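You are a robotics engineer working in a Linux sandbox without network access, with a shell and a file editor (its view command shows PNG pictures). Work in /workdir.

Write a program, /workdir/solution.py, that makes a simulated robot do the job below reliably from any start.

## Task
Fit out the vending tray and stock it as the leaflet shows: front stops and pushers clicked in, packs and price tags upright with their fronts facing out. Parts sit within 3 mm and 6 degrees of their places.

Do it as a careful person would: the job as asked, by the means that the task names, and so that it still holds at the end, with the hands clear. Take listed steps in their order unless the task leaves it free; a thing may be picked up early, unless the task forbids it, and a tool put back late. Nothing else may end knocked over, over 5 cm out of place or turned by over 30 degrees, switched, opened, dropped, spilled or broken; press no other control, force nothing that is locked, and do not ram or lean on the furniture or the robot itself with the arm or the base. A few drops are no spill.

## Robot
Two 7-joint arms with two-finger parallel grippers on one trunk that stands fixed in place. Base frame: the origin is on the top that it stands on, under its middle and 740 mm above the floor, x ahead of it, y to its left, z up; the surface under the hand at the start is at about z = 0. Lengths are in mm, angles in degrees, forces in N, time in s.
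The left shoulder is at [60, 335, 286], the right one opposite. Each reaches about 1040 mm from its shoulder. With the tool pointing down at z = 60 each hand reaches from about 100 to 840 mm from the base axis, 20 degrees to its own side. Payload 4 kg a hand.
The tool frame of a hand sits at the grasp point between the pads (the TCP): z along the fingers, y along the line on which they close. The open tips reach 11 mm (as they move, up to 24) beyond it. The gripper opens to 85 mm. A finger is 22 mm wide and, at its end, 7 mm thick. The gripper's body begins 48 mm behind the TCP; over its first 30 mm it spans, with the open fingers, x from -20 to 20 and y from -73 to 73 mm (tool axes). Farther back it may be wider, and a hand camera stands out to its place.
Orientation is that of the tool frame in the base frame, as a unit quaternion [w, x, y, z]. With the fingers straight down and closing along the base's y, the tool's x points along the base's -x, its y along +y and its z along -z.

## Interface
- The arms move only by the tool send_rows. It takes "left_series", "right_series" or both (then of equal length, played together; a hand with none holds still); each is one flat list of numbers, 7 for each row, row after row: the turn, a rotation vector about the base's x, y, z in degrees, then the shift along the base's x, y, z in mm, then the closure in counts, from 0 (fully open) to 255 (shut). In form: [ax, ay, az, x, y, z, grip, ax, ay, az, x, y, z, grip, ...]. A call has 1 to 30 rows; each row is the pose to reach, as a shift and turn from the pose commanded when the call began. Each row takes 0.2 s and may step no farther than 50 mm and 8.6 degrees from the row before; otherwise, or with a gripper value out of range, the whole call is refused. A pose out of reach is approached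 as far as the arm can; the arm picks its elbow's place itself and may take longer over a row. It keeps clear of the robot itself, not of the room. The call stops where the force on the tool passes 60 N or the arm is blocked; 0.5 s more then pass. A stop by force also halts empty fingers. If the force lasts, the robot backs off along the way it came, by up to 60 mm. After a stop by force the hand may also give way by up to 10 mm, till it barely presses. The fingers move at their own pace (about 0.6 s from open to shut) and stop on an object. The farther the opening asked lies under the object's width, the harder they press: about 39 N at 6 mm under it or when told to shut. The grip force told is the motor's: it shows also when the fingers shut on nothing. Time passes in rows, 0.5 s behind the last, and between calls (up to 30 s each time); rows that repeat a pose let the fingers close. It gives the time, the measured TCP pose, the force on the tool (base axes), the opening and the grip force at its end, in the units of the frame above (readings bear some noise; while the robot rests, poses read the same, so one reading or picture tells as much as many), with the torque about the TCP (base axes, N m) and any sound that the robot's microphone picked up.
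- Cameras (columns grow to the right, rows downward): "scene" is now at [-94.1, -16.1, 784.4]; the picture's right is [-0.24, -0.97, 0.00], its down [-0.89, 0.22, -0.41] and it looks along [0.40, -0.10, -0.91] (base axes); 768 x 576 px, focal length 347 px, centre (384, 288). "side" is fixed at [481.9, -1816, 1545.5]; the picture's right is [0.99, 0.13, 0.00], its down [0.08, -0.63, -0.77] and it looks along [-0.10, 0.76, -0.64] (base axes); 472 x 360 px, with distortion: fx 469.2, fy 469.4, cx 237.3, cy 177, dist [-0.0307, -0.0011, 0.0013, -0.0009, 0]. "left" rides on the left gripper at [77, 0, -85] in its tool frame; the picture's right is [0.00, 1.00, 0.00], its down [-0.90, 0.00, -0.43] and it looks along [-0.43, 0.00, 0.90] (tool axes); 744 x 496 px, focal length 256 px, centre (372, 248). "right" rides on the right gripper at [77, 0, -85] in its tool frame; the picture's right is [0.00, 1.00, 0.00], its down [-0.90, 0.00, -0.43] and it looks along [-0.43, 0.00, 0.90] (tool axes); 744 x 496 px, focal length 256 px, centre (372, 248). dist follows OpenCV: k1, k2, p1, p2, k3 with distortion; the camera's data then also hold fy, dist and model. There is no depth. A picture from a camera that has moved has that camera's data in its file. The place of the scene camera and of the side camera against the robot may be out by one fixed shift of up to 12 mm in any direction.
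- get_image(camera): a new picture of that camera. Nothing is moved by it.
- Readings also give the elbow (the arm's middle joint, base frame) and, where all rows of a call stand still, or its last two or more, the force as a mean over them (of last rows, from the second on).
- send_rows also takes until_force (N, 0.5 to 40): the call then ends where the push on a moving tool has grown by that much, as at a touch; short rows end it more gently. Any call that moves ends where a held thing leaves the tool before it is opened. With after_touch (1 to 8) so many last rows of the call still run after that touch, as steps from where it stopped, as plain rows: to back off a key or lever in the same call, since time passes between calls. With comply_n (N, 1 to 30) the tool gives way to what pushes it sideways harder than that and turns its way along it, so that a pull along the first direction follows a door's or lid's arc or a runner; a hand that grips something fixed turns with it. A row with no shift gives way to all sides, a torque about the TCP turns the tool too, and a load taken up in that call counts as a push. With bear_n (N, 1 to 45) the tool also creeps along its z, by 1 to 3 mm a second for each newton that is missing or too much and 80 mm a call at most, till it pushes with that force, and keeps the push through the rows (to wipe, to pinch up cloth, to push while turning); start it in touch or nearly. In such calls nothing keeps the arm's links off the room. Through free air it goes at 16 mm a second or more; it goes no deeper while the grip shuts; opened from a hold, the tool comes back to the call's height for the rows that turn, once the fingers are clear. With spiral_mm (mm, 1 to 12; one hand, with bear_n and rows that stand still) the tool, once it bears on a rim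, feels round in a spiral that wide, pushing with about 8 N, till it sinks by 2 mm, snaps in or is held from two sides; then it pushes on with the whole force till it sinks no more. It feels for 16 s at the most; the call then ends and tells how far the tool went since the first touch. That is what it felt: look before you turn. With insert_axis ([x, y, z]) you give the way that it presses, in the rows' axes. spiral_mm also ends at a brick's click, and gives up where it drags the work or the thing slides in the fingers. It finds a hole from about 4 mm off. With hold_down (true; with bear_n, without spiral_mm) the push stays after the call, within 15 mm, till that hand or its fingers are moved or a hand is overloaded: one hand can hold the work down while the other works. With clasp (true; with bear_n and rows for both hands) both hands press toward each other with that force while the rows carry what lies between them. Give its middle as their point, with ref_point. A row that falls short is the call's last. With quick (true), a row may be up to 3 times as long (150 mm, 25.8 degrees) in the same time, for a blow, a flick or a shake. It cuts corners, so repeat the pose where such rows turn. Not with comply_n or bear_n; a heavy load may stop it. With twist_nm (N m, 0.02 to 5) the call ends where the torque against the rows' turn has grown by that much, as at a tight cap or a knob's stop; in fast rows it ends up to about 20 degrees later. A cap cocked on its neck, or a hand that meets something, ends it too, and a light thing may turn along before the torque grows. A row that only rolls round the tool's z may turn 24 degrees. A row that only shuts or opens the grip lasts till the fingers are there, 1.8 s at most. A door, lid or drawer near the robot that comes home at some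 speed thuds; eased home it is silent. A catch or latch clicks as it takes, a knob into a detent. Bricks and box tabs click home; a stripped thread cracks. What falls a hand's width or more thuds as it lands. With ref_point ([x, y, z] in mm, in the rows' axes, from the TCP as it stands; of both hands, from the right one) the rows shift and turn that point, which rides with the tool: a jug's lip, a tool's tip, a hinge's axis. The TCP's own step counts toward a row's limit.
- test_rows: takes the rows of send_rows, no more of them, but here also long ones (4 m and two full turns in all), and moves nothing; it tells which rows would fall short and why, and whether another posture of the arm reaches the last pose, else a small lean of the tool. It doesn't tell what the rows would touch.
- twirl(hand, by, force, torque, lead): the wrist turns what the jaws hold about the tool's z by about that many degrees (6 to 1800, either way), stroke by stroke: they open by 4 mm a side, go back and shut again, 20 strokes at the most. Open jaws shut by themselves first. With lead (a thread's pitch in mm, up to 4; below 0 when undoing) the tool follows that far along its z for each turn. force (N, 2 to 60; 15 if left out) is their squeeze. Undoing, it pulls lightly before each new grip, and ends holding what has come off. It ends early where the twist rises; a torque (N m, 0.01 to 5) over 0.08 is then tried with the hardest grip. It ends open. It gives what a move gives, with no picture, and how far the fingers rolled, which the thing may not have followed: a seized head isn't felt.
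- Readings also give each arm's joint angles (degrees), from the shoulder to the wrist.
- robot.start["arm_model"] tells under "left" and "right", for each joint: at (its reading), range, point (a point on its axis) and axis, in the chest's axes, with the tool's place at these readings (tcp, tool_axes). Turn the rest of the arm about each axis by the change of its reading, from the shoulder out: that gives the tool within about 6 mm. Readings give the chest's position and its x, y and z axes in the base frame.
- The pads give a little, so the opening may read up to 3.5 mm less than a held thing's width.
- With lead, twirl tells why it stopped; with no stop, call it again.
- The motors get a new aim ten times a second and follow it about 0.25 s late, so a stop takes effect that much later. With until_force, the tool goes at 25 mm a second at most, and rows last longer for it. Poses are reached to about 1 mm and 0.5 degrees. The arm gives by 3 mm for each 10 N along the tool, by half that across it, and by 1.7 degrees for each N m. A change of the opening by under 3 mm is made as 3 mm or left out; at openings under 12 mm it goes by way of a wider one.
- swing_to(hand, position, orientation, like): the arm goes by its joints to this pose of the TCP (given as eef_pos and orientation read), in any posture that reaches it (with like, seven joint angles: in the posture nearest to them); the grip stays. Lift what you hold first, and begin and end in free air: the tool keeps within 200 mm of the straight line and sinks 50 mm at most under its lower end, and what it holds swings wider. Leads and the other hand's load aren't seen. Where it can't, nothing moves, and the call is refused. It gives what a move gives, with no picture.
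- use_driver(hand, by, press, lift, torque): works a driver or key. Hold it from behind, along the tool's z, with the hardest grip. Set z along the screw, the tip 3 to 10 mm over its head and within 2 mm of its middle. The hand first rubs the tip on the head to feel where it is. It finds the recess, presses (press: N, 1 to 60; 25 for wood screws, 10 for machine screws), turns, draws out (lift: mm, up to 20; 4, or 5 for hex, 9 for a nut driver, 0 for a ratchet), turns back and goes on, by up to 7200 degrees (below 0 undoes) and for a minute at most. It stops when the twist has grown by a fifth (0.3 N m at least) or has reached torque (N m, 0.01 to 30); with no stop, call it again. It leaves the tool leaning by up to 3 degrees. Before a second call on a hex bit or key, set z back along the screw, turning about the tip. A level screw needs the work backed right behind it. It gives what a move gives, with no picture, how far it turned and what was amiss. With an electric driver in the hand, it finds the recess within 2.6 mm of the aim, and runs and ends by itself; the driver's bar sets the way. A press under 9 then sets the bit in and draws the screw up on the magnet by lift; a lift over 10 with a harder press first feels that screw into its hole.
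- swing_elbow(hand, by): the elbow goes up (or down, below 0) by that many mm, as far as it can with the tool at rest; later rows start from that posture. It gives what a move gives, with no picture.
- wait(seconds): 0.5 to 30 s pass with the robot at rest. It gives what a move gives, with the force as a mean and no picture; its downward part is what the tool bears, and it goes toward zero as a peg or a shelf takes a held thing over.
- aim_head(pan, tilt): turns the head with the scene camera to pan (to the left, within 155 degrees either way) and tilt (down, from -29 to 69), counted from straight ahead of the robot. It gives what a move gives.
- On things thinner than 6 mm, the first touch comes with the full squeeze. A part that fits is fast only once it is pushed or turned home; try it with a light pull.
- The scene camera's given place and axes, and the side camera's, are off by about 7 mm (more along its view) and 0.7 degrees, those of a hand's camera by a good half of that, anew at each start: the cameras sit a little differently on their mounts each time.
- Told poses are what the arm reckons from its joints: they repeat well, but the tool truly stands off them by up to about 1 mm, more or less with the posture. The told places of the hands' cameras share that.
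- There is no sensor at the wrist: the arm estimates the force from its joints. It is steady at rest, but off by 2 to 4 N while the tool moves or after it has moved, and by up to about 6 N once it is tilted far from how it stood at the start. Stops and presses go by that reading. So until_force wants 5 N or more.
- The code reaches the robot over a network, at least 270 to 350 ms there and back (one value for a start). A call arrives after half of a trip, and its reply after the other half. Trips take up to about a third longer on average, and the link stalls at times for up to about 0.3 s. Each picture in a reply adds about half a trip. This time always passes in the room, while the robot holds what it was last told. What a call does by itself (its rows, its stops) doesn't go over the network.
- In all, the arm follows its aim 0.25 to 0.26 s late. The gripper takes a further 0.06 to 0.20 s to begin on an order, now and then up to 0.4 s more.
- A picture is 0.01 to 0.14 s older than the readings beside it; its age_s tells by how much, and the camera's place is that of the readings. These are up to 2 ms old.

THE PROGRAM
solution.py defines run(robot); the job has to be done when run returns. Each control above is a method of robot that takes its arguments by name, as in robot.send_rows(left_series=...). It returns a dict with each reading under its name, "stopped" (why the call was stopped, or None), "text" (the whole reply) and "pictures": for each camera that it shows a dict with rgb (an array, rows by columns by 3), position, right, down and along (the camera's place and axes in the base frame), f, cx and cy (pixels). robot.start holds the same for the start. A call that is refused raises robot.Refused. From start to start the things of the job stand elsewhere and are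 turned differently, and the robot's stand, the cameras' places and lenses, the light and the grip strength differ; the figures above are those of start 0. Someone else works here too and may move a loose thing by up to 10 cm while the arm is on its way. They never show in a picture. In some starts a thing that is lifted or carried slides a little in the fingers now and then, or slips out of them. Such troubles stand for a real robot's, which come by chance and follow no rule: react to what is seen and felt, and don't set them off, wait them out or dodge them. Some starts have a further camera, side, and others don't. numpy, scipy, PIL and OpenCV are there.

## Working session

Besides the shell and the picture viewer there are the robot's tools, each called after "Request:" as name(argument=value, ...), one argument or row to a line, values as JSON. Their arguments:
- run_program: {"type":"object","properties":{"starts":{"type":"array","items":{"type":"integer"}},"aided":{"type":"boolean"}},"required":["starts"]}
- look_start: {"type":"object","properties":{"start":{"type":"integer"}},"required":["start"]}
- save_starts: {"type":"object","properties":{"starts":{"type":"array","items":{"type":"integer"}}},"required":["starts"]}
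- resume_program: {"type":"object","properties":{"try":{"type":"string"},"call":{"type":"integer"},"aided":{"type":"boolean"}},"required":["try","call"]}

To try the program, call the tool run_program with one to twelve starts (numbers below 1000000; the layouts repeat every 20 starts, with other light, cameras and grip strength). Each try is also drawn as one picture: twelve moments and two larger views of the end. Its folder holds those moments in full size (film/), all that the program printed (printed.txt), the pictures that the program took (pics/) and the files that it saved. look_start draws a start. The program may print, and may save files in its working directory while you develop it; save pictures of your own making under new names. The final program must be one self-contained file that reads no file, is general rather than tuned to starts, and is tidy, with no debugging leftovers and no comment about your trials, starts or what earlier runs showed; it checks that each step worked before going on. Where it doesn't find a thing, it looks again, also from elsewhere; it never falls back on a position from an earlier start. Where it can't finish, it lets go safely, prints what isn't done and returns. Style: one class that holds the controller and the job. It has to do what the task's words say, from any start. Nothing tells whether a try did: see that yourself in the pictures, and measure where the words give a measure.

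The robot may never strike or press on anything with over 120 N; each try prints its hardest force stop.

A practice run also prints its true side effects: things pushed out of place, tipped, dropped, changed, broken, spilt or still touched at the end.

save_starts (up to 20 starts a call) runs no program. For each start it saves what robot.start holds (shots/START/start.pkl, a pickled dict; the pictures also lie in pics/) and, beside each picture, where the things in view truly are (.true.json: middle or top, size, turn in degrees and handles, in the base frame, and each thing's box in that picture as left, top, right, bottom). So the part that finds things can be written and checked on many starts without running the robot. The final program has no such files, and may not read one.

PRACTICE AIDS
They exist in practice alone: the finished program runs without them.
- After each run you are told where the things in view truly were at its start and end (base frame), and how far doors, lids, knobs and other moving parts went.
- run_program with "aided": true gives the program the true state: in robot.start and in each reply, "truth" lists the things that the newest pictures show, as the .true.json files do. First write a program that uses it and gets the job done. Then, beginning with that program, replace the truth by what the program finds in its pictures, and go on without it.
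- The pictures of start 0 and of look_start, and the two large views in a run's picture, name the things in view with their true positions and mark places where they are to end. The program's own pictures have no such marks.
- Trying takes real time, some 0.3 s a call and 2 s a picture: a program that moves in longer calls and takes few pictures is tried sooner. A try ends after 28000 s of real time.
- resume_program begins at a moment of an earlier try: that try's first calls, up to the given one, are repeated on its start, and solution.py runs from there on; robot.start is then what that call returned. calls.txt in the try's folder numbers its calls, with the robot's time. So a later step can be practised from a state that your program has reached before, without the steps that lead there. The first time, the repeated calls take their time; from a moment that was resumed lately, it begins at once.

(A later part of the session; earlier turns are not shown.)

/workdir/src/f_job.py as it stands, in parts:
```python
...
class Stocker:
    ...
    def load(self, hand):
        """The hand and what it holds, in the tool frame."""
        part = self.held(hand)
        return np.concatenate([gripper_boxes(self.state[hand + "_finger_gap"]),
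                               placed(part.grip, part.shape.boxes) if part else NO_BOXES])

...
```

```bash
cd /workdir && head -c 28000 src/f_*.py
```

```text
# ---------------------------------------------------------------- the job

HOVER = 55.0
HOLDER_SLOTS = [HOLDER @ shift(0, y, 4) for y in (-75, 0, 75)]
PROBES = [(0, 0), (0, 0), (1.2, 0), (-1.2, 0), (0, 1.5), (0, -1.5), (2.4, 0), (-2.4, 0)]


def leaflet_steps():
    """The leaflet's steps in order: for each place its part, its spot on the plate, the height that
    the part clears above and just before its seat, and whether it clicks in."""
    def place(shape, colour, x, y, clear, entry, clicks=False):
        return Record(shape=shape, colour=colour, pose=shift(x, y, PLATE), clear=clear, entry=entry,
                      clicks=clicks, part=None, name=f"{colour} {shape.name} at x {x:.0f}, y {y:.0f}")

    return ([place(DIVIDER, "white", -8.2, y, 28, 18) for y in (-100, -40, 40, 100)]
            + [place(STOP, "blue", -71.7, y, 48, 18, True) for y in LANES.values()]
            + [place(PUSHER, "orange", 5.7, y, 48, 12, True) for y in LANES.values()]
            + [place(TAG, colour, -100.4, y, 30, 18) for colour, y in LANES.items()]
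            + [place(SMALL_PACK, colour, x, LANES[colour], clear, clear - 4)
               for colour in ("purple", "teal") for x, clear in ((-21.9, 58), (-49.4, 82))]
            + [place(LARGE_PACK, "red", -35.6, 0, 82, 54)])


def new_part(shape, colour):
    prints = () if colour not in LANES else (TAG_FRONT,) if shape is TAG else (
        PACK_FRONTS[colour], PACK_BACK, PACK_SIDES)
    return Record(shape=shape, colour=colour, prints=prints, pose=None, last=None, lead=0.0,
                  hand=None, grip=None, place=None)


class Stocker:
    """Controls the two arms and works through the leaflet. A step that goes wrong raises RuntimeError."""

    def __init__(self, robot):
        self.robot, self.state = robot, robot.start
        self.aims = {hand: self.tool(hand) for hand in SIDE}
        self.gaps = {hand: 85.0 for hand in SIDE}
        self.mounts, self.shunned = {}, []
        self.tray = self.bench = self.leaflet = None
        self.places = leaflet_steps()
        self.parts = sorted((new_part(place.shape, place.colour) for place in self.places),
                            key=lambda part: (not part.prints, -part.shape.size.prod()))

    # ------------------------------------------------------------ what is where

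    def tool(self, hand):
        pose = shift(*self.state[hand + "_eef_pos"])
        pose[:3, :3] = Rotation.from_quat(np.roll(self.state[hand + "_orientation"], -1)).as_matrix()
        return pose

    def held(self, hand):
        return next((part for part in self.parts if part.hand == hand), None)

    def standing(self, but=None):
        """The parts that are known to be somewhere out of the hands."""
        return [part for part in self.parts if part is not but and part.pose is not None and not part.hand]

    def missing(self):
        return [part for part in self.parts if part.pose is None and not part.hand]

    def fixtures(self):
        known = [(self.tray, TRAY_BOXES), (self.bench, BENCH_BOXES), (self.leaflet, LEAFLET_BOXES)]
        return np.concatenate([NO_BOXES] + [placed(pose, boxes) for pose, boxes in known if pose is not None])

    def load(self, hand):
        """The hand and what it holds, in the tool frame."""
        part = self.held(hand)
        return np.concatenate([gripper_boxes(self.state[hand + "_finger_gap"]),
                               placed(part.grip, part.shape.boxes) if part else NO_BOXES])

    def arm(self, hand):
        elbow, wrist = self.state[hand + "_elbow"], apply(self.tool(hand), -HAND_LENGTH * Z)
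        return np.array([limb(SHOULDERS[hand], elbow, 48), limb(elbow, wrist, 45)])

    def obstacles(self, but=None, hand=None):
        """Everything that a hand must keep off; given the hand, the other arm too."""
        boxes = [[TABLE], BODY_BOXES, self.fixtures(), part_boxes(self.standing(but))]
        if hand:
            boxes += [self.arm(OTHER[hand]), placed(self.tool(OTHER[hand]), self.load(OTHER[hand]))]
        return np.concatenate(boxes)

    # ------------------------------------------------------------ moving

    def send(self, hand, poses, **options):
        """Plays tool poses as rows from the pose last commanded; tells whether the call was stopped."""
        aim = self.aims[hand]
        grip = int(np.clip(round(255 * (1 - self.gaps[hand] / 85.3)), 0, 255))
        rows = [float(value) for pose in poses
                for value in (*turn_between(aim, pose), *(pose - aim)[:3, 3], grip)]
        self.state = self.robot.send_rows(**{hand + "_series": rows}, **options)
        self.aims[hand] = self.tool(hand) if self.state["stopped"] else poses[-1]
        part = self.held(hand)
        if part and self.state[hand + "_finger_gap"] < max(part.width - 6, 0.8):
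            part.hand, part.pose, part.last = None, None, self.tool(hand)[:3, 3]
            raise RuntimeError(f"the {part.shape.name} left the hand")
        return bool(self.state["stopped"])

    def follow(self, hand, path, length=42.0):
        """Moves along a path through free air and checks that the hand arrives."""
        steps = in_steps([self.aims[hand], *path], length, 8.0)
        for first in range(0, len(steps), 30):
            if self.send(hand, steps[first:first + 30]):
                raise RuntimeError(f"the {hand} hand was stopped: {self.state['stopped']}")
            gap, angle = apart(self.tool(hand), self.aims[hand])
            self.aims[hand] = between(self.aims[hand], self.tool(hand), 1.0 if gap > 2 or angle > 1.5 else 0.25)
            if gap > 8 or angle > 4:
                self.shunned.append((hand, path[-1]))
                raise RuntimeError(f"the {hand} hand fell short of its pose")

    def travel(self, hand, goal, gap=None):
        """Takes the hand to a pose by a clear route."""
        load = self.load(hand)
        if gap is not None:
            self.gaps[hand], load = gap, np.concatenate([load, gripper_boxes(gap)])
        path = route(hand, self.tool(hand), goal, self.state[hand + "_joint angles"][6], load,
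                     self.obstacles(hand=hand), 130 if self.missing() else 0)
        if path is None:
            self.shunned.append((hand, goal))
            raise RuntimeError(f"no clear way for the {hand} hand")
        self.follow(hand, path)

    def feel(self, hand, goal, force, length=3.0):
        """Moves straight toward a pose until the hand meets something; tells whether it did."""
        steps = in_steps([self.aims[hand], goal], length, 3.0)
        return any(self.send(hand, steps[first:first + 30], until_force=force)
                   for first in range(0, len(steps), 30))

    def set_gap(self, hand, gap):
        self.gaps[hand] = gap
        self.send(hand, [self.aims[hand]] * 2)
        return self.state[hand + "_finger_gap"]

    def park(self, hand):
        """Takes an empty hand out of the other's way."""
        y = SIDE[hand] * 440 + (0 if self.tray is None else self.tray[1, 3])
        goal = pointing_down(350, y, 300, SIDE[hand] * 90)
        if apart(self.tool(hand), goal)[0] > 20:
            self.travel(hand, goal)

    # ------------------------------------------------------------ looking

    def look(self, camera):
        view = make_view(self.robot.get_image(camera=camera)["pictures"][camera])
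        view.hand, view.camera = camera, view.told @ self.mounts.get(camera, np.eye(4))
        hands = {hand: placed(self.tool(hand), gripper_boxes(self.state[hand + "_finger_gap"])) for hand in SIDE}
        own = hands.pop(camera, NO_BOXES)[:-3]
        view.screens = np.concatenate([own, *hands.values(), BODY_BOXES, *map(self.arm, SIDE)])
        view.blind = box_mask(view, grown(own, 3))
        return view

    def look_from(self, hand, x, y, z, yaw):
        """A picture with the hand's camera at this place and the fingers open."""
        self.travel(hand, pointing_down(x, y, z, yaw) @ shift(-77, 0, 85), 85.0)
        return self.look(hand)

    def find_tray(self):
        """The tray's rough pose, from the head."""
        for pan, tilt in ((0, 62), (-25, 55), (25, 55), (0, 45)):
            self.state = self.robot.aim_head(pan=pan, tilt=tilt)
            view = self.look("scene")
            score, pose = match_tray(view, (350, 0), 300, range(-30, 31, 3), 3.0)
            if score > 0.4:
                return view, fit_lines(view, STRIPES, pose, np.array([5, 5, 0.1, 0.1, 0.1, 2]), reaches=(3, 2))[0]
        raise RuntimeError("the tray is not to be seen")

    def survey(self):
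        """Finds the tray, sets the cameras right by it, and finds the leaflet and all the parts."""
        for hand in SIDE:
            self.park(hand)
        scene, self.tray = self.find_tray()
        self.leaflet = find_leaflet(scene, self.tray)[1]
        x, y = self.tray[:2, 3]
        over_tray, beside = [scene], []
        for hand, side in SIDE.items():
            over_tray += [self.look_from(hand, x + dx, y + side * dy, z, side * yaw) for dx, dy, z, yaw in (
                (-40, -30, 400, 90), (50, 30, 230, 150), (-10, -50, 155, 90), (-60, 0, 230, 10))]
            beside += [self.look_from(hand, there, y + side * 230, 380, side * 90)
                       for there in (max(x - 110, 230), x + 110)]
            self.park(hand)
        sightings, yaw = [], heading(self.tray, DIVIDER)
        for view in over_tray:
            pose = match_tray(view, (x, y), 30, [yaw], 1.5)[1]
            _, edges, count = fit_lines(view, STRIPES, pose, np.array([5, 5, 8, 1, 1, 2]), reaches=(6, 4, 2))
            sightings += [(view, edges)] * (count > 40)
        if any(sum(view.hand == hand for view, _ in sightings) < 2 for hand in SIDE):
            raise RuntimeError("the hand cameras do not show the tray")
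        self.tray, self.mounts = calibrate(sightings, self.tray)
        for view in over_tray + beside:
            view.camera = view.told @ self.mounts.get(view.hand, np.eye(4))
        self.bench = fit_lines(over_tray[1], FRAME, self.tray, np.array([2, 2, 0.1, 0.1, 0.1, 2]))[0]
        self.leaflet = find_leaflet(scene, self.bench)[1]
        self.account(over_tray + beside)

    def note(self, part, found):
        """Takes over a fit; which way round a print is stays as it was unless the fit shows it better."""
        pose = found.pose
        known = part.pose is not None and difference(part.shape, pose, part.pose)[1] < 30
        if known and (not part.prints or found.lead < min(part.lead, 6)):
            pose = min((pose @ flip for flip in part.shape.alike), key=lambda way: apart(way, part.pose)[1])
        part.pose, part.lead = pose, max(found.lead, part.lead if known else 0)
        part.last = pose[:3, 3]

    def seek(self, views, part, hints):
        """Finds a part in these views, or marks it as missing."""
        found = sought(views, part, self.standing(part), self.fixtures(), hints)
        if found.merit > LIKELY:
            self.note(part, found)
        else:
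            part.pose = None

    def account(self, views):
        for part in self.missing():
            self.seek(views, part, [self.bench @ slot for slot in HOLDER_SLOTS] if part.shape is TAG else [])

    def refresh(self, view, focus=None):
        """Checks the loose parts in view against the picture; those near the focus are measured anew."""
        for part in sorted(self.standing(), key=lambda part: part is not focus):
            if part is focus:
                self.seek([view], part, [part.pose])
            elif not part.place and best_views([view], part, part.pose):
                away = np.linalg.norm(part.pose[:2, 3] - view.camera[:2, 3])
                if away < 0.9 * view.camera[2, 3] + 40:
                    found = judge([view], part, [part.pose], self.standing(part), self.fixtures())
                    if found.share > 0.6 and found.merit < 0.3:
                        part.pose = None
                    elif found.share > 0.8 and found.merit > SURE and view.camera[2, 3] < 260:
                        self.note(part, found)
        self.account([view])

    def view_of(self, spot, height, used):
        """Looks down on a spot from a side that is not among the directions used before."""
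        yaws = np.arange(-150.0, 181.0, 30.0)
        tools = np.array([pointing_down(*spot[:2], height, yaw) @ shift(0.15 * height - 77, 0, 85) for yaw in yaws])
        cost = tightness(hand_clearance(tools, np.full(len(yaws), 85.0), self.obstacles(), 30.0), 10, 30)
        cost += sum(2.0 * (np.abs(wrap(yaws - yaw)) < 70) for yaw in used)
        costs = {hand: cost + reach_cost(hand, tools) + self.shunning(hand, tools)
                 + np.linalg.norm(self.tool(hand)[:2, 3] - spot[:2]) / 400 for hand in SIDE}
        hand = min(costs, key=lambda hand: costs[hand].min())
        if np.isinf(costs[hand].min()):
            return []
        used.append(yaws[costs[hand].argmin()])
        self.park(OTHER[hand])
        self.travel(hand, tools[costs[hand].argmin()], 85.0)
        return [self.look(hand)]

    def search(self):
        """Looks for the missing parts: where they were last, then from the head, then all over the table."""
        x, y = self.tray[:2, 3]
        spots = [(part.last, height) for height in (300, 330) for part in self.missing() if part.last is not None]
        spots += [None] + [(np.array([there, y + dy]), 400) for dy in (0, 260, -260, 480, -480)
                           for there in (170, x + 130)]
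        views, used = [], []
        for spot in spots:
            if not self.missing():
                return
            if spot is None:
                for hand in SIDE:
                    self.park(hand)
            seen = self.view_of(*spot, used) if spot else [self.look("scene")]
            for view in seen:
                self.refresh(view)
            views += seen
            used = used[-1:]
            self.account(views)

    def gauge(self, view, hand):
        """Measures how the held part sits in the fingers."""
        part, tool = self.held(hand), self.tool(hand)
        tilt = 0.3 if part.depth > 8 else 3.0

        def trial(x, z, pitch, loose):
            pose = tool @ shift(x, 0, z) @ turn("y", pitch) @ part.grip
            found = rate([view], part, pose, np.array([6, 0.8, 3, tilt, 6 if loose else 0.7, 0.5]), [],
                         NO_BOXES, (8, 5, 3, 1.5), tool)
            found.merit -= 0.04 * loose + 0.002 * np.hypot(x, z)
            return found

        best = max((trial(x, 0, 0, loose) for x in (0, -3, 3, -6, 6) for loose in (False, True)),
                   key=lambda found: found.merit)
        if best.merit < SURE:
            best = max([best] + [trial(*start, True) for start in itertools.product(
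                (0, -6, 6), (-5, 0, 5, 10), (0, -10, 10))], key=lambda found: found.merit)
        if best.merit > 0.35:
            part.pose = tool @ part.grip
            self.note(part, best)
            part.grip = inverse(tool) @ part.pose
        return best.merit > 0.35

    def tray_in(self, view):
        """The tray's pose as this close view has it."""
        held = [placed(self.tool(hand), self.load(hand)[len(gripper_boxes(0)):]) for hand in SIDE]
        boxes = np.concatenate([part_boxes(self.standing()), self.fixtures(), *held])
        pose, _, count = fit_lines(view, STRIPES, self.tray, np.array([2, 2, 0.3, 0.02, 0.02, 0.4]), boxes, (5, 3, 2))
        return pose if count >= 12 else self.tray

    # ------------------------------------------------------------ planning

    def shunning(self, hand, tools):
        """Extra cost for tool poses like those that have gone wrong."""
        cost = np.zeros(len(tools))
        for who, pose in self.shunned:
            near = np.linalg.norm((tools - pose)[:, :2, 3], axis=1) < 30
            cost += 3.0 * (who == hand) * near * (np.sum(tools[:, :3, :3] * pose[:3, :3], (1, 2)) > 2.92)
        return cost

    def costs_at(self, hand, part, pose, rise, extras):
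        cost, opening = grasp_costs(hand, part, pose, self.obstacles(part), rise, extras)
        return cost + self.shunning(hand, pose @ part.shape.grasps.pose), opening

    def seatings(self, part, place):
        """For each hand: the cost of each grasp at the place, and the part's pose there."""
        ways = np.array([place.pose @ flip for flip in (part.shape.alike[:1] if part.prints else part.shape.alike)])
        found = {}
        for hand in SIDE:
            costs = np.array([self.costs_at(hand, part, self.tray @ way, place.clear, (8,))[0] for way in ways])
            found[hand] = costs.min(0) + seating_costs(part), ways[costs.argmin(0)]
        return found

    def transfer(self, part, giver, first, width, seatings):
        """The best grasp for the other hand to take the part over with, and where."""
        grasps, (x, y) = part.shape.grasps, self.tray[:2, 3]
        cost = seatings[OTHER[giver]][0] + hold_costs(part)
        which = np.argsort(cost)[:min(60, np.isfinite(cost).sum())]
        cost = cost[which] + tightness(hands_apart(first, width, grasps.pose[which], grasps.width[which]), 4, 14)
        spots = [(380, y + SIDE[giver] * 230, 190), (380, y - SIDE[giver] * 230, 190),
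                 (x + 50, 0, 220), (x + 50, 0, 300)]
        best = Record(cost=np.inf)
        for k in np.argsort(cost)[:4]:
            if cost[k] + 0.5 < best.cost:
                extra, pose = meeting_place(giver, first, grasps.pose[which[k]], spots, self.obstacles(part))
                if cost[k] + extra < best.cost:
                    best = Record(cost=cost[k] + extra, grasp=which[k], meeting=pose)
        return best

    def plan(self, part, seatings, present=None):
        """The best way to pick this part up for its place, by one hand alone or to be handed over."""
        level = resting(part, part.pose, self.fixtures())
        pose = level if apart(level, part.pose)[1] < 12 and apart(level, part.pose)[0] < 7 else part.pose
        grasps, options, picks = part.shape.grasps, [], {}
        tools = pose @ grasps.pose
        for hand in SIDE:
            cost, opening = self.costs_at(hand, part, pose, HOVER, (14, 8))
            cost += hold_costs(part) + np.linalg.norm(self.tool(hand)[:2, 3] - pose[:2, 3]) / 1000
            if hand == present:
                cost -= 0.5 * (np.sum(tools[:, :3, :3] * self.tool(hand)[:3, :3], (1, 2)) > 2.8)
            picks[hand] = cost, opening
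            options += [(np.min(cost + seatings[hand][0]), hand, np.argmin(cost + seatings[hand][0]), False)]
        for hand, (cost, _) in picks.items():
            left = cost.copy()
            for _ in range(10):
                k = np.argmin(left)
                if left[k] + 5 >= min(options)[0]:
                    break
                options += [(cost[k] + 4 + self.transfer(part, hand, grasps.pose[k], grasps.width[k], seatings).cost,
                             hand, k, True)]
                left[(np.linalg.norm((tools - tools[k])[:, :3, 3], axis=1) < 12)
                     & (np.sum(tools[:, :3, :3] * tools[k, :3, :3], (1, 2)) > 2.95)] = np.inf
        cost, hand, k, handed = min(options)
        return Record(cost=cost, part=part, pose=pose, hand=hand, grasp=k, tool=tools[k], handed=handed,
                      opening=picks[hand][1][k])

    # ------------------------------------------------------------ handling

    def grip(self, hand, part, k, pose):
        """Shuts the fingers on a part that stands at pose, gently on a pack, and checks the hold."""
        grasps = part.shape.grasps
        width = grasps.width[k]
        gap = self.set_gap(hand, width - 3 if part.shape in (SMALL_PACK, LARGE_PACK) else max(width - 10, 0))
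        if not max(width - 4, 1) < gap < width + 3 or self.state[hand + "_finger_force"] < 8:
            raise RuntimeError(f"the fingers closed to {gap:.1f} mm on a {part.shape.name} {width:.0f} mm wide")
        grip = inverse(self.tool(hand)) @ pose
        nominal = inverse(grasps.pose[k])
        part.grip = shift(*(apply(grip, grasps.contact[k]) - apply(nominal, grasps.contact[k])) * (1, 0, 1)) @ nominal
        part.hand, part.width, part.depth, part.grasp = hand, width, grasps.depth[k], k

    def pick(self, place):
        """Picks up a part for this place after a last close look at it."""
        loose = [part for part in self.standing()
                 if (part.shape, part.colour) == (place.shape, place.colour) and not part.place]
        if not loose:
            raise RuntimeError(f"no {place.colour} {place.shape.name} is to be found")
        there = [part for part in loose if np.linalg.norm((part.pose - self.tray @ place.pose)[:2, 3]) < 25]
        seatings = self.seatings(loose[0], place)
        plan = min((self.plan(part, seatings) for part in there or loose), key=lambda plan: plan.cost)
        part = plan.part
        for _ in range(4):
            if np.isinf(plan.cost):
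                raise RuntimeError(f"no grasp takes a {place.shape.name} to its place")
            hand = plan.hand
            self.park(OTHER[hand])
            self.travel(hand, raised(plan.tool, HOVER), plan.opening)
            self.refresh(self.look(hand), part)
            if self.missing():
                raise RuntimeError(f"a {self.missing()[0].shape.name} is not where it was")
            plan = self.plan(part, seatings, hand)
            gap, angle = apart(self.tool(hand), raised(plan.tool, HOVER))
            if np.isfinite(plan.cost) and plan.hand == hand and gap < 30 and angle < 20:
                break
        else:
            raise RuntimeError(f"the {part.shape.name} does not stay in one place")
        self.gaps[hand] = plan.opening
        self.follow(hand, [raised(plan.tool, HOVER - 8)])
        shallow = part.shape.grasps.depth[plan.grasp] < 8
        try:
            if shallow:
                self.feel(hand, raised(plan.tool, 14), 9)
            self.feel(hand, raised(plan.tool, -5 if shallow else 0), 7 if shallow else 9, 2.0 if shallow else 4.0)
            if (self.tool(hand) - plan.tool)[2, 3] > 3:
                raise RuntimeError("the fingers met something on their way down")
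            if shallow:
                width = part.shape.grasps.width[plan.grasp]
                self.follow(hand, [raised(self.tool(hand), max(tip_reach(width) - tip_reach(plan.opening) - 0.5, 0))])
            self.grip(hand, part, plan.grasp, part.pose)
        except RuntimeError:
            self.shunned.append((hand, plan.tool))
            self.gaps[hand] = plan.opening
            raise
        self.follow(hand, [raised(self.tool(hand), 45)], 15.0)
        return plan, seatings

    def hand_over(self, part, seatings):
        """Passes the held part to the other hand."""
        giver, taker, grasps = part.hand, OTHER[part.hand], part.shape.grasps
        self.gauge(self.look(giver), giver)
        way = self.transfer(part, giver, inverse(part.grip), part.width, seatings)
        if np.isinf(way.cost):
            raise RuntimeError(f"the {part.shape.name} cannot be handed over as it is held")
        self.travel(giver, way.meeting @ inverse(part.grip))
        self.gauge(self.look(giver), giver)
        pose = self.tool(giver) @ part.grip
        goal = pose @ grasps.pose[way.grasp]
        self.travel(taker, goal @ shift(z=-60), min(grasps.width[way.grasp] + 16, 85))
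        self.follow(taker, [goal @ shift(z=-25)], 15.0)
        width = part.width
        try:
            if self.feel(taker, goal, 9):
                raise RuntimeError("the taking hand met something")
            self.grip(taker, part, way.grasp, pose)
        except RuntimeError:
            self.set_gap(taker, min(grasps.width[way.grasp] + 16, 85))
            self.follow(taker, [goal @ shift(z=-80)], 20.0)
            raise
        self.set_gap(giver, min(width + 12, 85))
        self.follow(giver, [self.tool(giver) @ shift(z=-70)], 20.0)
        self.park(giver)

    def press(self, hand):
        """Pushes the held part home, harder step by step until it snaps in; tells whether it did."""
        rest, force = self.state[hand + "_wrist_force"][2], 0.0
        for wanted in (12, 20, 27, 34, 40, 46, 50, 52):
            aim = self.aims[hand]
            stopped = self.send(hand, in_steps([aim, raised(aim, -0.45 * max(wanted - force, 1))], 2.0, 3.0))
            force, snapped = self.state[hand + "_wrist_force"][2] - rest, "snap" in self.state["text"]
            if snapped or stopped:
                break
        self.follow(hand, [self.tool(hand)], 8.0)
        return snapped

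    def let_go(self, hand, extra=8):
        part = self.held(hand)
        part.hand, part.pose = None, self.tool(hand) @ part.grip
        part.last = part.pose[:3, 3]
        self.set_gap(hand, min(part.width + extra, 85))
        self.follow(hand, [raised(self.tool(hand), 45)], 15.0)

    def seat(self, part, place, seatings):
        """Sets the held part in its place, feeling for the seat."""
        hand = part.hand
        target = seatings[hand][1][part.grasp]
        self.travel(hand, raised(self.tray @ target @ inverse(part.grip), place.clear))
        for probe in PROBES:
            view = self.look(hand)
            self.gauge(view, hand)
            goal = self.tray_in(view) @ shift(*probe) @ target @ inverse(part.grip)
            if apart(self.tool(hand), goal)[1] > 40:
                raise RuntimeError(f"the {part.shape.name} is held the wrong way round")
            self.follow(hand, [raised(goal, (self.tool(hand) - goal)[2, 3])], 15.0)
            if not self.feel(hand, raised(goal, place.entry), 8, 4.0):
                self.feel(hand, raised(goal, -5), 7, 1.5 if place.entry < 30 else 3.0)
            if (self.tool(hand) - goal)[2, 3] < (4 if place.clicks else 3):
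                break
            self.follow(hand, [raised(self.tool(hand), place.clear - (self.tool(hand) - goal)[2, 3])], 15.0)
        else:
            raise RuntimeError(f"the {part.shape.name} does not go into its place")
        clicked = not place.clicks or self.press(hand)
        self.let_go(hand)
        if not clicked:
            raise RuntimeError(f"the {part.shape.name} did not click in")
        self.confirm([self.look(hand)], part, place)

    def confirm(self, views, part, place):
        """Checks in close views that a part sits in its place."""
        tray = self.tray_in(views[0])
        found = judge(views, part, [tray @ place.pose], self.standing(part), self.fixtures())
        gap, angle = difference(part.shape, found.pose, tray @ place.pose)
        turned = part.prints and found.lead > 6 and apart(found.pose, tray @ place.pose)[1] > 90
        if found.merit > 0.4 and gap < 2.0 and angle < 3.5 and not turned:
            part.pose, part.place, place.part = self.tray @ inverse(tray) @ found.pose, place, part
            part.pose = min((part.pose @ flip for flip in part.shape.alike),
                            key=lambda way: apart(way, self.tray @ place.pose)[1])
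            return
        part.place = place.part = None
        self.seek(views, part, [part.pose])
        raise RuntimeError(f"the {place.name} is not seated (off by {gap:.1f} mm and {angle:.1f} degrees)")

    def put_down(self, hand):
        """Sets the held part down on a free spot of the table."""
        part, here = self.held(hand), self.tool(hand)
        level = resting(part, here @ part.grip, NO_BOXES)
        level[:2, 3] = 0
        spots = np.array([shift(x, y) @ turn("z", yaw) @ level for x in range(160, 561, 40)
                          for y in range(-520, 521, 40) for yaw in (0, 90, 180, 270)])
        tools, boxes = spots @ inverse(part.grip), self.obstacles(hand=hand)[1:]
        cost = reach_cost(hand, tools) + np.linalg.norm((tools - here)[:, :2, 3], axis=1) / 200
        cost += tightness(clearance(placed(tools, self.load(hand)), boxes, 40.0), 8, 40)
        goal = tools[np.argmin(cost + self.shunning(hand, tools))]
        self.travel(hand, raised(goal, 20))
        self.feel(hand, raised(goal, -15), 6, 2.0)
        self.let_go(hand)

    def 
```

```bash
cd /workdir && tail -c +27980 src/f_*.py; echo ------; cat foot.py; cat ed.py lg.sh rv.py; ls runs; cat runs/009_start6/calls.txt | tail -30 | cut -c1-300
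```

```text
et_go(hand)

    def recover(self):
        """After a step has gone wrong: frees both hands and finds the parts again."""
        for hand in sorted(SIDE, key=lambda hand: bool(self.held(hand))):
            if not self.held(hand):
                self.set_gap(hand, max(self.gaps[hand], self.state[hand + "_finger_gap"] + 4))
            if self.tool(hand)[2, 3] < 150:
                self.follow(hand, [raised(self.tool(hand), 50)], 15.0)
            if self.held(hand):
                self.park(OTHER[hand])
                self.put_down(hand)
        self.search()

    # ------------------------------------------------------------ the leaflet's steps

    def fill(self, place):
        """Brings a part to one place, trying anew after each setback."""
        for attempt in range(7):
            try:
                if attempt or self.missing():
                    self.recover()
                plan, seatings = self.pick(place)
                if plan.handed:
                    self.hand_over(plan.part, seatings)
                self.seat(plan.part, place, seatings)
                return
            except (RuntimeError, self.robot.Refused) as setback:
                print(f"{place.name}: {setback}")

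    def work(self):
        self.survey()
        for place in self.places:
            self.fill(place)
            if not place.part:
                break
        for hand in SIDE:
            self.park(hand)
        undone = [place.name for place in self.places if not place.part]
        print("Not done: " + "; ".join(undone) if undone else "The tray is fitted out and stocked.")


def run(robot):
    Stocker(robot).work()
------


# ==== development logging (not part of the final program)
import pickle as _pk, time as _tm, traceback as _tb
np.set_printoptions(precision=1, suppress=True, linewidth=200)
_LOG = open("log.txt", "w"); _CTX = []; _N = [0]; _J = [None]
def _L(*a): print(f"{_J[0].state['clock']:6.1f}", *a, file=_LOG, flush=True)
def _d(a, b): return f"{(a - b)[:3, 3]}{turn_between(b, a)}"
def _snap(self):
    return dict(state={k: v for k, v in self.state.items() if k not in ("pictures", "arm_model")}, gaps=dict(self.gaps), mounts=self.mounts, tray=self.tray, bench=self.bench, leaflet=self.leaflet, shunned=list(self.shunned),
                parts=[{**vars(p), "shape": p.shape.name, "place": None if not p.place else [q is p.place for q in self.places].index(True)} for p in self.parts])
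def _wrap(name, after=None, before=None):
    f = getattr(Stocker, name)
    def g(self, *a, **k):
        _J[0] = self
        c = before(self, *a, **k) if before else None
        try: r = f(self, *a, **k)
        except RuntimeError as e:
            if not getattr(e, "told", 0): e.told = 1; _L("!!", name, e)
            raise
        if after: after(self, r, c, *a, **k)
        return r
    setattr(Stocker, name, g)
def _look(self, view, c, cam):
    _N[0] += 1; view.n = _N[0]
    _pk.dump(dict(_snap(self), cam=cam, pic={**_PIC[0], "rgb": cv2.imencode(".png", _PIC[0]["rgb"])[1]}, truth=_PIC[1]), open(f"v{_N[0]:03d}.pkl", "wb"))
    _L("look", _N[0], cam, "call", _PIC[2])
def _send(self, r, c, hand, poses, **k):
    s = self.state; t = [l[:110] for l in s["text"].split("\n") if not l.startswith(("left_", "right_", "chest", "head", "clock", "left joints", "right joints", "stopped in"))]
    _L("  ", hand[0], len(poses), k.get("until_force", ""), "STOP " + s["stopped"][28:75] if s["stopped"] else "", np.array(s[hand + "_eef_pos"]), "e", _d(self.tool(hand), poses[-1]), "F", np.array(s[hand + "_wrist_force"]), "g", s[hand + "_finger_gap"], s[hand + "_finger_force"], *t)
def _true(part):
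    c = apply(part.pose, part.shape.middle)
    m = [t for t in _PIC[1] or [] if np.allclose(sorted(t["size"]), sorted(part.shape.size), atol=1.1) and np.linalg.norm(c - t["centre"]) < 25]
    return f"true-est {m[0]['centre'] - c} yaw {wrap(m[0]['yaw'] + 90 - np.degrees(np.arctan2(part.pose[1, 0], part.pose[0, 0]))):.0f} tilt {m[0]['tilt']}" if m else ""
def _note(self, r, c, part, f):
    _L("    note", part.colour, part.shape.name, apply(part.pose, part.shape.middle), f"t{np.degrees(np.arccos(np.clip(part.pose[2, 2], -1, 1))):.0f} m{f.merit:.2f}({f.parts[0]:.2f},{f.parts[1]:.2f}) sh{f.share:.2f} L{f.lead:.0f}", _true(part))
_PIC = [None, None, 0]
_wrap("look", _look); _wrap("send", _send); _wrap("note", _note)
def _pre(s, v, h):
    p = s.held(h); p.pose = s.tool(h) @ p.grip; return p.grip, _true(p), f"{np.degrees(np.arccos(np.clip(p.pose[2, 2], -1, 1))):.0f}"
_wrap("gauge", lambda s, r, c, v, h: _L("  gauge", s.held(h).shape.name, r, _d(s.held(h).grip @ shift(*s.held(h).shape.middle), c[0] @ shift(*s.held(h).shape.middle)), "BEFORE", c[1], "vs", c[2]), _pre)
_wrap("tray_in", lambda s, r, c, v: _L("  tray", _d(r, s.tray), "same" if r is s.tray else ""))
_wrap("plan", lambda s, r, c, *a: _L("  plan", r.hand, f"{r.cost:.1f}", "handed" if r.handed else "", r.tool[:3, 3], f"lean {lean_of(r.tool):.0f} open {r.opening:.0f} cpu {_tm.process_time() - c:.1f}"), lambda *a: _tm.process_time())
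_wrap("survey", lambda s, r, c: _L("survey", s.tray[:2, 3], f"{heading(s.tray, DIVIDER):.2f} {heading(s.bench, DIVIDER):.2f}", s.bench[:2, 3], s.leaflet[:2, 3], {k: (m[:3, 3], turn_between(np.eye(4), m)) for k, m in s.mounts.items()}, "missing", [p.shape.name for p in s.missing()]))
_wrap("confirm", lambda s, r, c, v, p, pl: _L("OK", pl.name, _d(p.pose, s.tray @ pl.pose), _true(p)))
def _fill(s, place):
    _L("== fill", place.name, "call", _PIC[2]); _pk.dump(_snap(s), open(f"c{_PIC[2]:04d}.pkl", "wb"))
_wrap("fill", None, _fill)
for _n in ("hand_over", "seat", "recover", "put_down", "press"): _wrap(_n, None, lambda s, *a, _n=_n: _L("-", _n))
_wrap("pick")
class _Proxy:
    def __init__(s, r): s._r = r; s.start = r.start; s.Refused = r.Refused
    def __getattr__(s, n):
        def g(**k):
            _PIC[2] += 1; r = getattr(s._r, n)(**k)
            if n == "get_image": _PIC[:2] = r["pictures"][k["camera"]], r.get("truth")
            return r
        return g
def restore(job, c):
    S = {x.name: x for x in (DIVIDER, STOP, PUSHER, TAG, SMALL_PACK, LARGE_PACK)}
    for k in ("gaps", "mounts", "tray", "bench", "leaflet", "shunned"): setattr(job, k, c[k])
    for p, q in zip(job.parts, c["parts"]):
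        vars(p).update(q, shape=S[q["shape"]], place=None if q["place"] is None else job.places[q["place"]])
        if p.place: p.place.part = p
def run(robot):
    job = Stocker(_Proxy(robot))
    if RESUME:
        restore(job, _pk.loads(RESUME)); job.survey = lambda: None
    job.places_all = job.places
    if ONLY:
        f = job.fill
        def fill(p):
            if [q is p for q in job.places].index(True) in ONLY and not p.part: f(p)
            elif not p.part: p.part = True
        job.fill = fill
    try: job.work()
    except Exception: _tb.print_exc(); _L(_tb.format_exc())
    print("cpu", round(_tm.process_time()), "clock", job.state["clock"])
def sub(f,a,b,n=1):
    f=f if '.' in f else __import__('glob').glob('/workdir/src/'+f+'_*.py')[0]
    s=open(f).read(); assert s.count(a)>=1,(f,a); assert n==0 or s.count(a)==1,('many',a); open(f,'w').write(s.replace(a,b))
def fn(f,name,new):
    """replace a function or method by name"""
    import re
    f=__import__('glob').glob('/workdir/src/'+f+'_*.py')[0]; s=open(f).read()
    m=re.search(r'^( *)def '+name+r'\(.*?(?=\n+^\1\S|\n+^\S|\n*\Z)',s,re.S|re.M); assert m,name
    new=new.strip('\n')
    if new: s=s[:m.start()]+new+s[m.end():]
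    else: s=s[:m.start()]+s[m.end():].lstrip('\n')
    open(f,'w').write(s)
#!/bin/bash
# lg.sh run start from to [grep]
awk -v a=$3 -v b=$4 '$1>=a && $1<=b' runs/$(printf %03d $1)_start$2/log.txt | sed 's/  */ /g; s/STOP.* \(\[[^]]*\] e \)/STOP \1/; s/\] e \(\[[^]]*\]\)\[[^]]*\]/] e\1/; s/true-est/T-E/' | grep -E "${5:-.}" | cut -c1-150
from dev import *
SH={x.name:x for x in (DIVIDER,STOP,PUSHER,TAG,SMALL_PACK,LARGE_PACK)}
def restore(job,c):
    for k in ("gaps","mounts","tray","bench","leaflet","shunned"): setattr(job,k,c[k])
    for p,q in zip(job.parts,c["parts"]):
        vars(p).update(q,shape=SH[q["shape"]],place=None if q["place"] is None else job.places[q["place"]])
        if p.place: p.place.part=p
def loadf(f):
    d=pickle.load(open(f,'rb'))
    if 'pic' not in d:
        J=Stocker(Record(start=d['state'])); restore(J,d); return J
    pic=dict(d['pic'],rgb=cv2.imdecode(d['pic']['rgb'],1))
    J=Stocker(Record(start=d['state'],get_image=lambda camera:{'pictures':{camera:pic}})); restore(J,d)
    v=J.look(d['cam']); v.raw=pic['rgb']; v.file=f; return J,v,d['truth']
def load(run,s,n): return loadf(f'/workdir/runs/{run:03d}_start{s}/v{n:03d}.pkl')
def overlay(J,v,s=2,tray=None):
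    im=big(v,s)
    for p in J.parts:
        if p.hand: draw_part(im,v,p,J.tool(p.hand)@p.grip,s,(0,0,255))
        elif p.pose is not None: draw_part(im,v,p,p.pose,s)
    return im
if __name__=='__main__':
    run,s=map(int,sys.argv[1:3]); ims=[]
    for n in sys.argv[3:]:
        J,v,t=load(run,s,int(n.rstrip('r'))); z=2 if len(sys.argv)==4 else 1
        ims.append(big(v,z) if n.endswith('r') else overlay(J,v,z))
    sheet(ims,min(2,len(ims)))
002_start0
003_start0
004_start4
005_start1
006_start10
006_start14
006_start2
006_start3
007_start0
007_start1
007_start12
007_start13
007_start15
007_start17
007_start18
007_start19
007_start7
007_start8
008_start1
008_start4
009_start1
009_start13
009_start2
009_start4
009_start5
009_start6
010_start1
010_start13
154 356.2 s send_rows
155 356.6 s get_image
156 358.5 s send_rows
157 361.8 s send_rows
158 363.3 s send_rows
159 365.0 s send_rows
160 365.4 s get_image
161 371.0 s send_rows
162 371.4 s get_image
163 378.7 s send_rows
164 380.6 s send_rows
165 382.3 s send_rows
166 384.9 s send_rows
167 386.4 s send_rows
168 387.9 s send_rows
169 389.5 s send_rows
170 390.8 s send_rows
171 392.3 s send_rows
172 393.4 s send_rows
173 394.9 s send_rows
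174 396.0 s send_rows
175 397.4 s send_rows
176 398.5 s send_rows
177 400.0 s send_rows
178 401.1 s send_rows
179 402.4 s send_rows
180 403.5 s send_rows
181 404.7 s send_rows
182 405.9 s send_rows
183 407.0 s send_rows
```

```bash
cd /workdir && export OMP_NUM_THREADS=1; awk '$1>=355 && $1<=396' runs/009_start6/log.txt | cut -c1-330; ls runs/009_start6 | tr '\n' ' '; python3 - <<'E'
import pickle,glob
for f in sorted(glob.glob('runs/009_start6/v*.pkl'))[-3:]:
    d=pickle.load(open(f,'rb')); s=d['state']; print(f,s['clock'],s['left_joint angles'],s['left_elbow'],s['left_eef_pos'],s['right_joint angles'],s['right_eef_pos'])
E
```

```text
 356.2    l 21   [311.8 371.8  80.5] e [-0.1  0.7  0.1][-0.3  0.1 -0.1] F [ 0.1 -0.7  1.1] g 63.6 0.1
 356.2 look 38 left call 155
 356.2     note blue front stop [312.8 370.8   2.6] t115 m0.94(0.97,0.91) sh1.00 L123 
 356.2     note orange pusher [421.4 374.6  23.9] t1 m0.80(0.93,0.75) sh1.00 L143 true-est [-0.4  1.4  1.1] yaw -1 tilt 0
 356.2   plan left 6.9 handed [311.6 367.1  25.4] lean 25 open 64 cpu 0.3
 358.5    l 1   [310.8 366.5  71.9] e [-0.8 -0.6 -0.5][-0.   0.1 -0.5] F [0.1 1.3 1.9] g 63.6 0.1
 361.8    l 12 9  [311.2 366.4  25.5] e [-0.4 -0.7  0.1][-0.   0.1 -0.5] F [-0.8 -0.8  2. ] g 63.6 0.1
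 363.3    l 2   [311.1 366.5  25.6] e [-0.5 -0.6  0.2][-0.1  0.1 -0. ] F [-0.1 -1.   2.7] g 50.0 45.5
 365.0    l 4   [311.4 366.   71.2] e [ 0.3 -0.5  0.6][ 0.2  0.2 -0.4] F [0.4 0.6 2.2] g 50.0 44.8
 365.0 - hand_over
 365.0 look 39 left call 160
 365.0     note blue front stop [312.8 370.4  48.1] t115 m0.90(0.96,0.84) sh0.99 L153 
 365.0   gauge front stop True [0.  0.1 0.1][ 0.   0.  -0.1] BEFORE  vs 115
 371.0    l 21   [380.7 201.8 187.9] e [ 0.6 -0.1  0.2][ 0.  -0.   0.2] F [-1.  -0.2  2.4] g 50.0 45.4
 371.0 look 40 left call 162
 371.0     note blue front stop [380.3 181.1 176.9] t65 m0.78(0.85,0.71) sh0.99 L146 
 371.0   gauge front stop True [ 0.3  0.3 -0.4][-0. -0.  0.] BEFORE  vs 65
 378.7    r 30   [376.1  45.4 211.6] e [-0.5  0.7 -1. ][-0.5  0.1  0.1] F [1.7 1.5 2.3] g 18.8 0.0
 380.6    r 5   [380.4 105.4 218.6] e [-0.1  0.1  0.4][0.  0.3 0.1] F [2.  2.2 1.5] g 18.8 0.0
 382.3    r 3   [380.1 136.7 203.7] e [-0.3 -0.4  0.2][-0.1  0.1  0.2] F [1.6 3.6 0. ] g 18.8 0.1
 384.9    r 9 9  [380.2 160.1 192.9] e [-0.2  0.4 -0. ][-0.1  0.1  0.2] F [1.7 2.5 0.8] g 18.8 0.1
 386.4    r 2   [380.1 160.  193.2] e [-0.3  0.3  0.3][ 0.2 -0.   0.2] F [1.4 2.8 1.2] g 3.2 43.7
 387.9    l 2   [380.1 201.6 187.1] e [-0.1 -0.2 -0.7][-0.   0.1  0.1] F [-0.3  1.   1.6] g 62.0 0.0
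 389.5    l 4   [379.8 231.2 250.9] e [-0.3  0.   0.4][-0.2 -0.   0. ] F [ 0.8 -2.3  1.1] g 62.0 0.0
 390.8    l 5   [371.9 261.8 256. ] e [  21.9 -129.1  -44. ][-19.9  -0.7  -0.9] F [-0.6 -1.5  1. ] g 62.0 0.1 left hand out of reach, approached as far as the arm can: row 2 (row 2: joint 6, 7 at its end (1 is at the sho
 390.8 !! hand_over the left hand fell short of its pose
 390.8 - recover
 392.3    l 2   [371.9 261.7 256. ] e [ 0.  -0.1  0. ][ 0.   0.2 -0. ] F [-0.8 -1.6  1.1] g 66.0 0.1
 393.4    l 4   [370.2 265.2 256.4] e [  20.2 -125.7  -43.6][-19.   -0.6  -0.9] F [-0.5 -1.1  1. ] g 66.0 0.0 left hand out of reach, approached as far as the arm can: row 1 (row 1: joint 6, 7 at its end (1 is at the sho
 393.4 !! recover the left hand fell short of its pose
 393.4 - recover
 394.9    l 2   [370.3 265.2 256.5] e [0.1 0.  0.1][ 0. -0. -0.] F [-0.6 -1.1  1.1] g 70.0 0.1
 396.0    l 4   [368.1 268.4 257.8] e [  18.1 -122.5  -42.2][-18.6  -0.7  -1. ] F [-1.4 -1.5  1. ] g 70.0 0.2 left hand out of reach, approached as far as the arm can: row 1 (row 1: joint 6, 7 at its end (1 is at the sho
 396.0 !! recover the left hand fell short of its pose
 396.0 - recover
c0030.pkl c0044.pkl c0058.pkl c0077.pkl c0091.pkl c0124.pkl c0153.pkl calls.txt film film.png log.txt pics printed.txt solution.py v001.pkl v002.pkl v003.pkl v004.pkl v005.pkl v006.pkl v007.pkl v008.pkl v009.pkl v010.pkl v011.pkl v012.pkl v013.pkl v014.pkl v015.pkl v016.pkl v017.pkl v018.pkl v019.pkl v020.pkl v021.pkl v022.pkl v023.pkl v024.pkl v025.pkl v026.pkl v027.pkl v028.pkl v029.pkl v030.pkl v031.pkl v032.pkl v033.pkl v034.pkl v035.pkl v036.pkl v037.pkl v038.pkl v039.pkl v040.pkl runs/009_start6/v038.pkl 356.2 [-75.1, 59.4, -75.0, 124.9, -137.5, -55.1, 82.6] [142.1, 680.1, 505.1] [311.8, 371.8, 80.5] [-92.2, 26.0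, -88.9, 101.8, 26.2, 79.0, 88.0] [349.7, -489.1, 300.0]
runs/009_start6/v039.pkl 365.0 [-73.3, 59.7, -73.4, 125.8, -136.1, -53.3, 81.0] [154.0, 677.9, 502.9] [311.4, 366.0, 71.2] [-92.2, 25.9, -88.9, 101.8, 26.2, 79.0, 88.0] [349.7, -489.0, 300.1]
runs/009_start6/v040.pkl 371.0 [-32.2, 93.9, -135.3, 121.0, -111.0, -105.2, 175.3] [407.2, 568.1, 261.8] [380.7, 201.8, 187.9] [-92.2, 25.9, -88.9, 101.8, 26.2, 79.0, 88.0] [349.7, -489.0, 300.1]
```

```bash
cd /workdir && grep -E "==|!!|OK |plan" runs/009_start1/log.txt | cut -c1-150 | sed -n 1,200p | awk '$1>380' | head -90
```

```text
 392.8   plan left 1.2  [160.1 -86.2  41.1] lean 0 open 17 cpu 0.5
 394.9   plan left 0.6  [161.1 -87.1  41.1] lean 0 open 17 cpu 0.5
 424.5 OK blue front stop at x -72, y -70 [-1.1 -0.  -0.1][0.2 1.2 0.5] 
 424.5 == fill orange pusher at x 6, y 70 call 207
 424.5   plan left 6.0 handed [ 389.9 -341.3   25. ] lean 15 open 54 cpu 0.2
 424.5   plan left 0.7  [517.3 350.9  59.1] lean 0 open 18 cpu 0.6
 424.5   plan left 0.7  [362.3 372.4  59.1] lean 0 open 18 cpu 0.7
 431.3   plan left -0.3  [516.5 351.1  59.1] lean 0 open 18 cpu 0.6
 460.0 OK orange pusher at x 6, y 70 [-0.2  0.6 -0.1][ 0.  -0.   0.5] true-est [-0.3 -0.5  0.1] yaw -0 tilt 0
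 460.0 == fill orange pusher at x 6, y 0 call 225
 460.0   plan left 6.1 handed [ 389.9 -341.3   25. ] lean 15 open 54 cpu 0.2
 460.0   plan left 0.5  [360.3 374.1  59.1] lean 0 open 18 cpu 0.7
 465.4   plan left -0.3  [361.8 372.4  59.1] lean 0 open 18 cpu 0.7
 496.7 OK orange pusher at x 6, y 0 [ 0.4  0.8 -1.1][ 0.  -0.5  0.6] true-est [-0.4 -0.7  1.1] yaw -0 tilt 0
 496.7 == fill orange pusher at x 6, y -70 call 244
 496.7   plan left 6.1 handed [ 389.9 -341.3   25. ] lean 15 open 54 cpu 0.2
 501.1 !! pick a pusher is not where it was
 506.5 !! recover no clear way for the left hand
 623.4 !! pick no orange pusher is to be found
 732.9 !! pick no orange pusher is to be found
 840.5 !! pick no orange pusher is to be found
 952.9 !! pick no orange pusher is to be found
1063.3 !! pick no orange pusher is to be found
```

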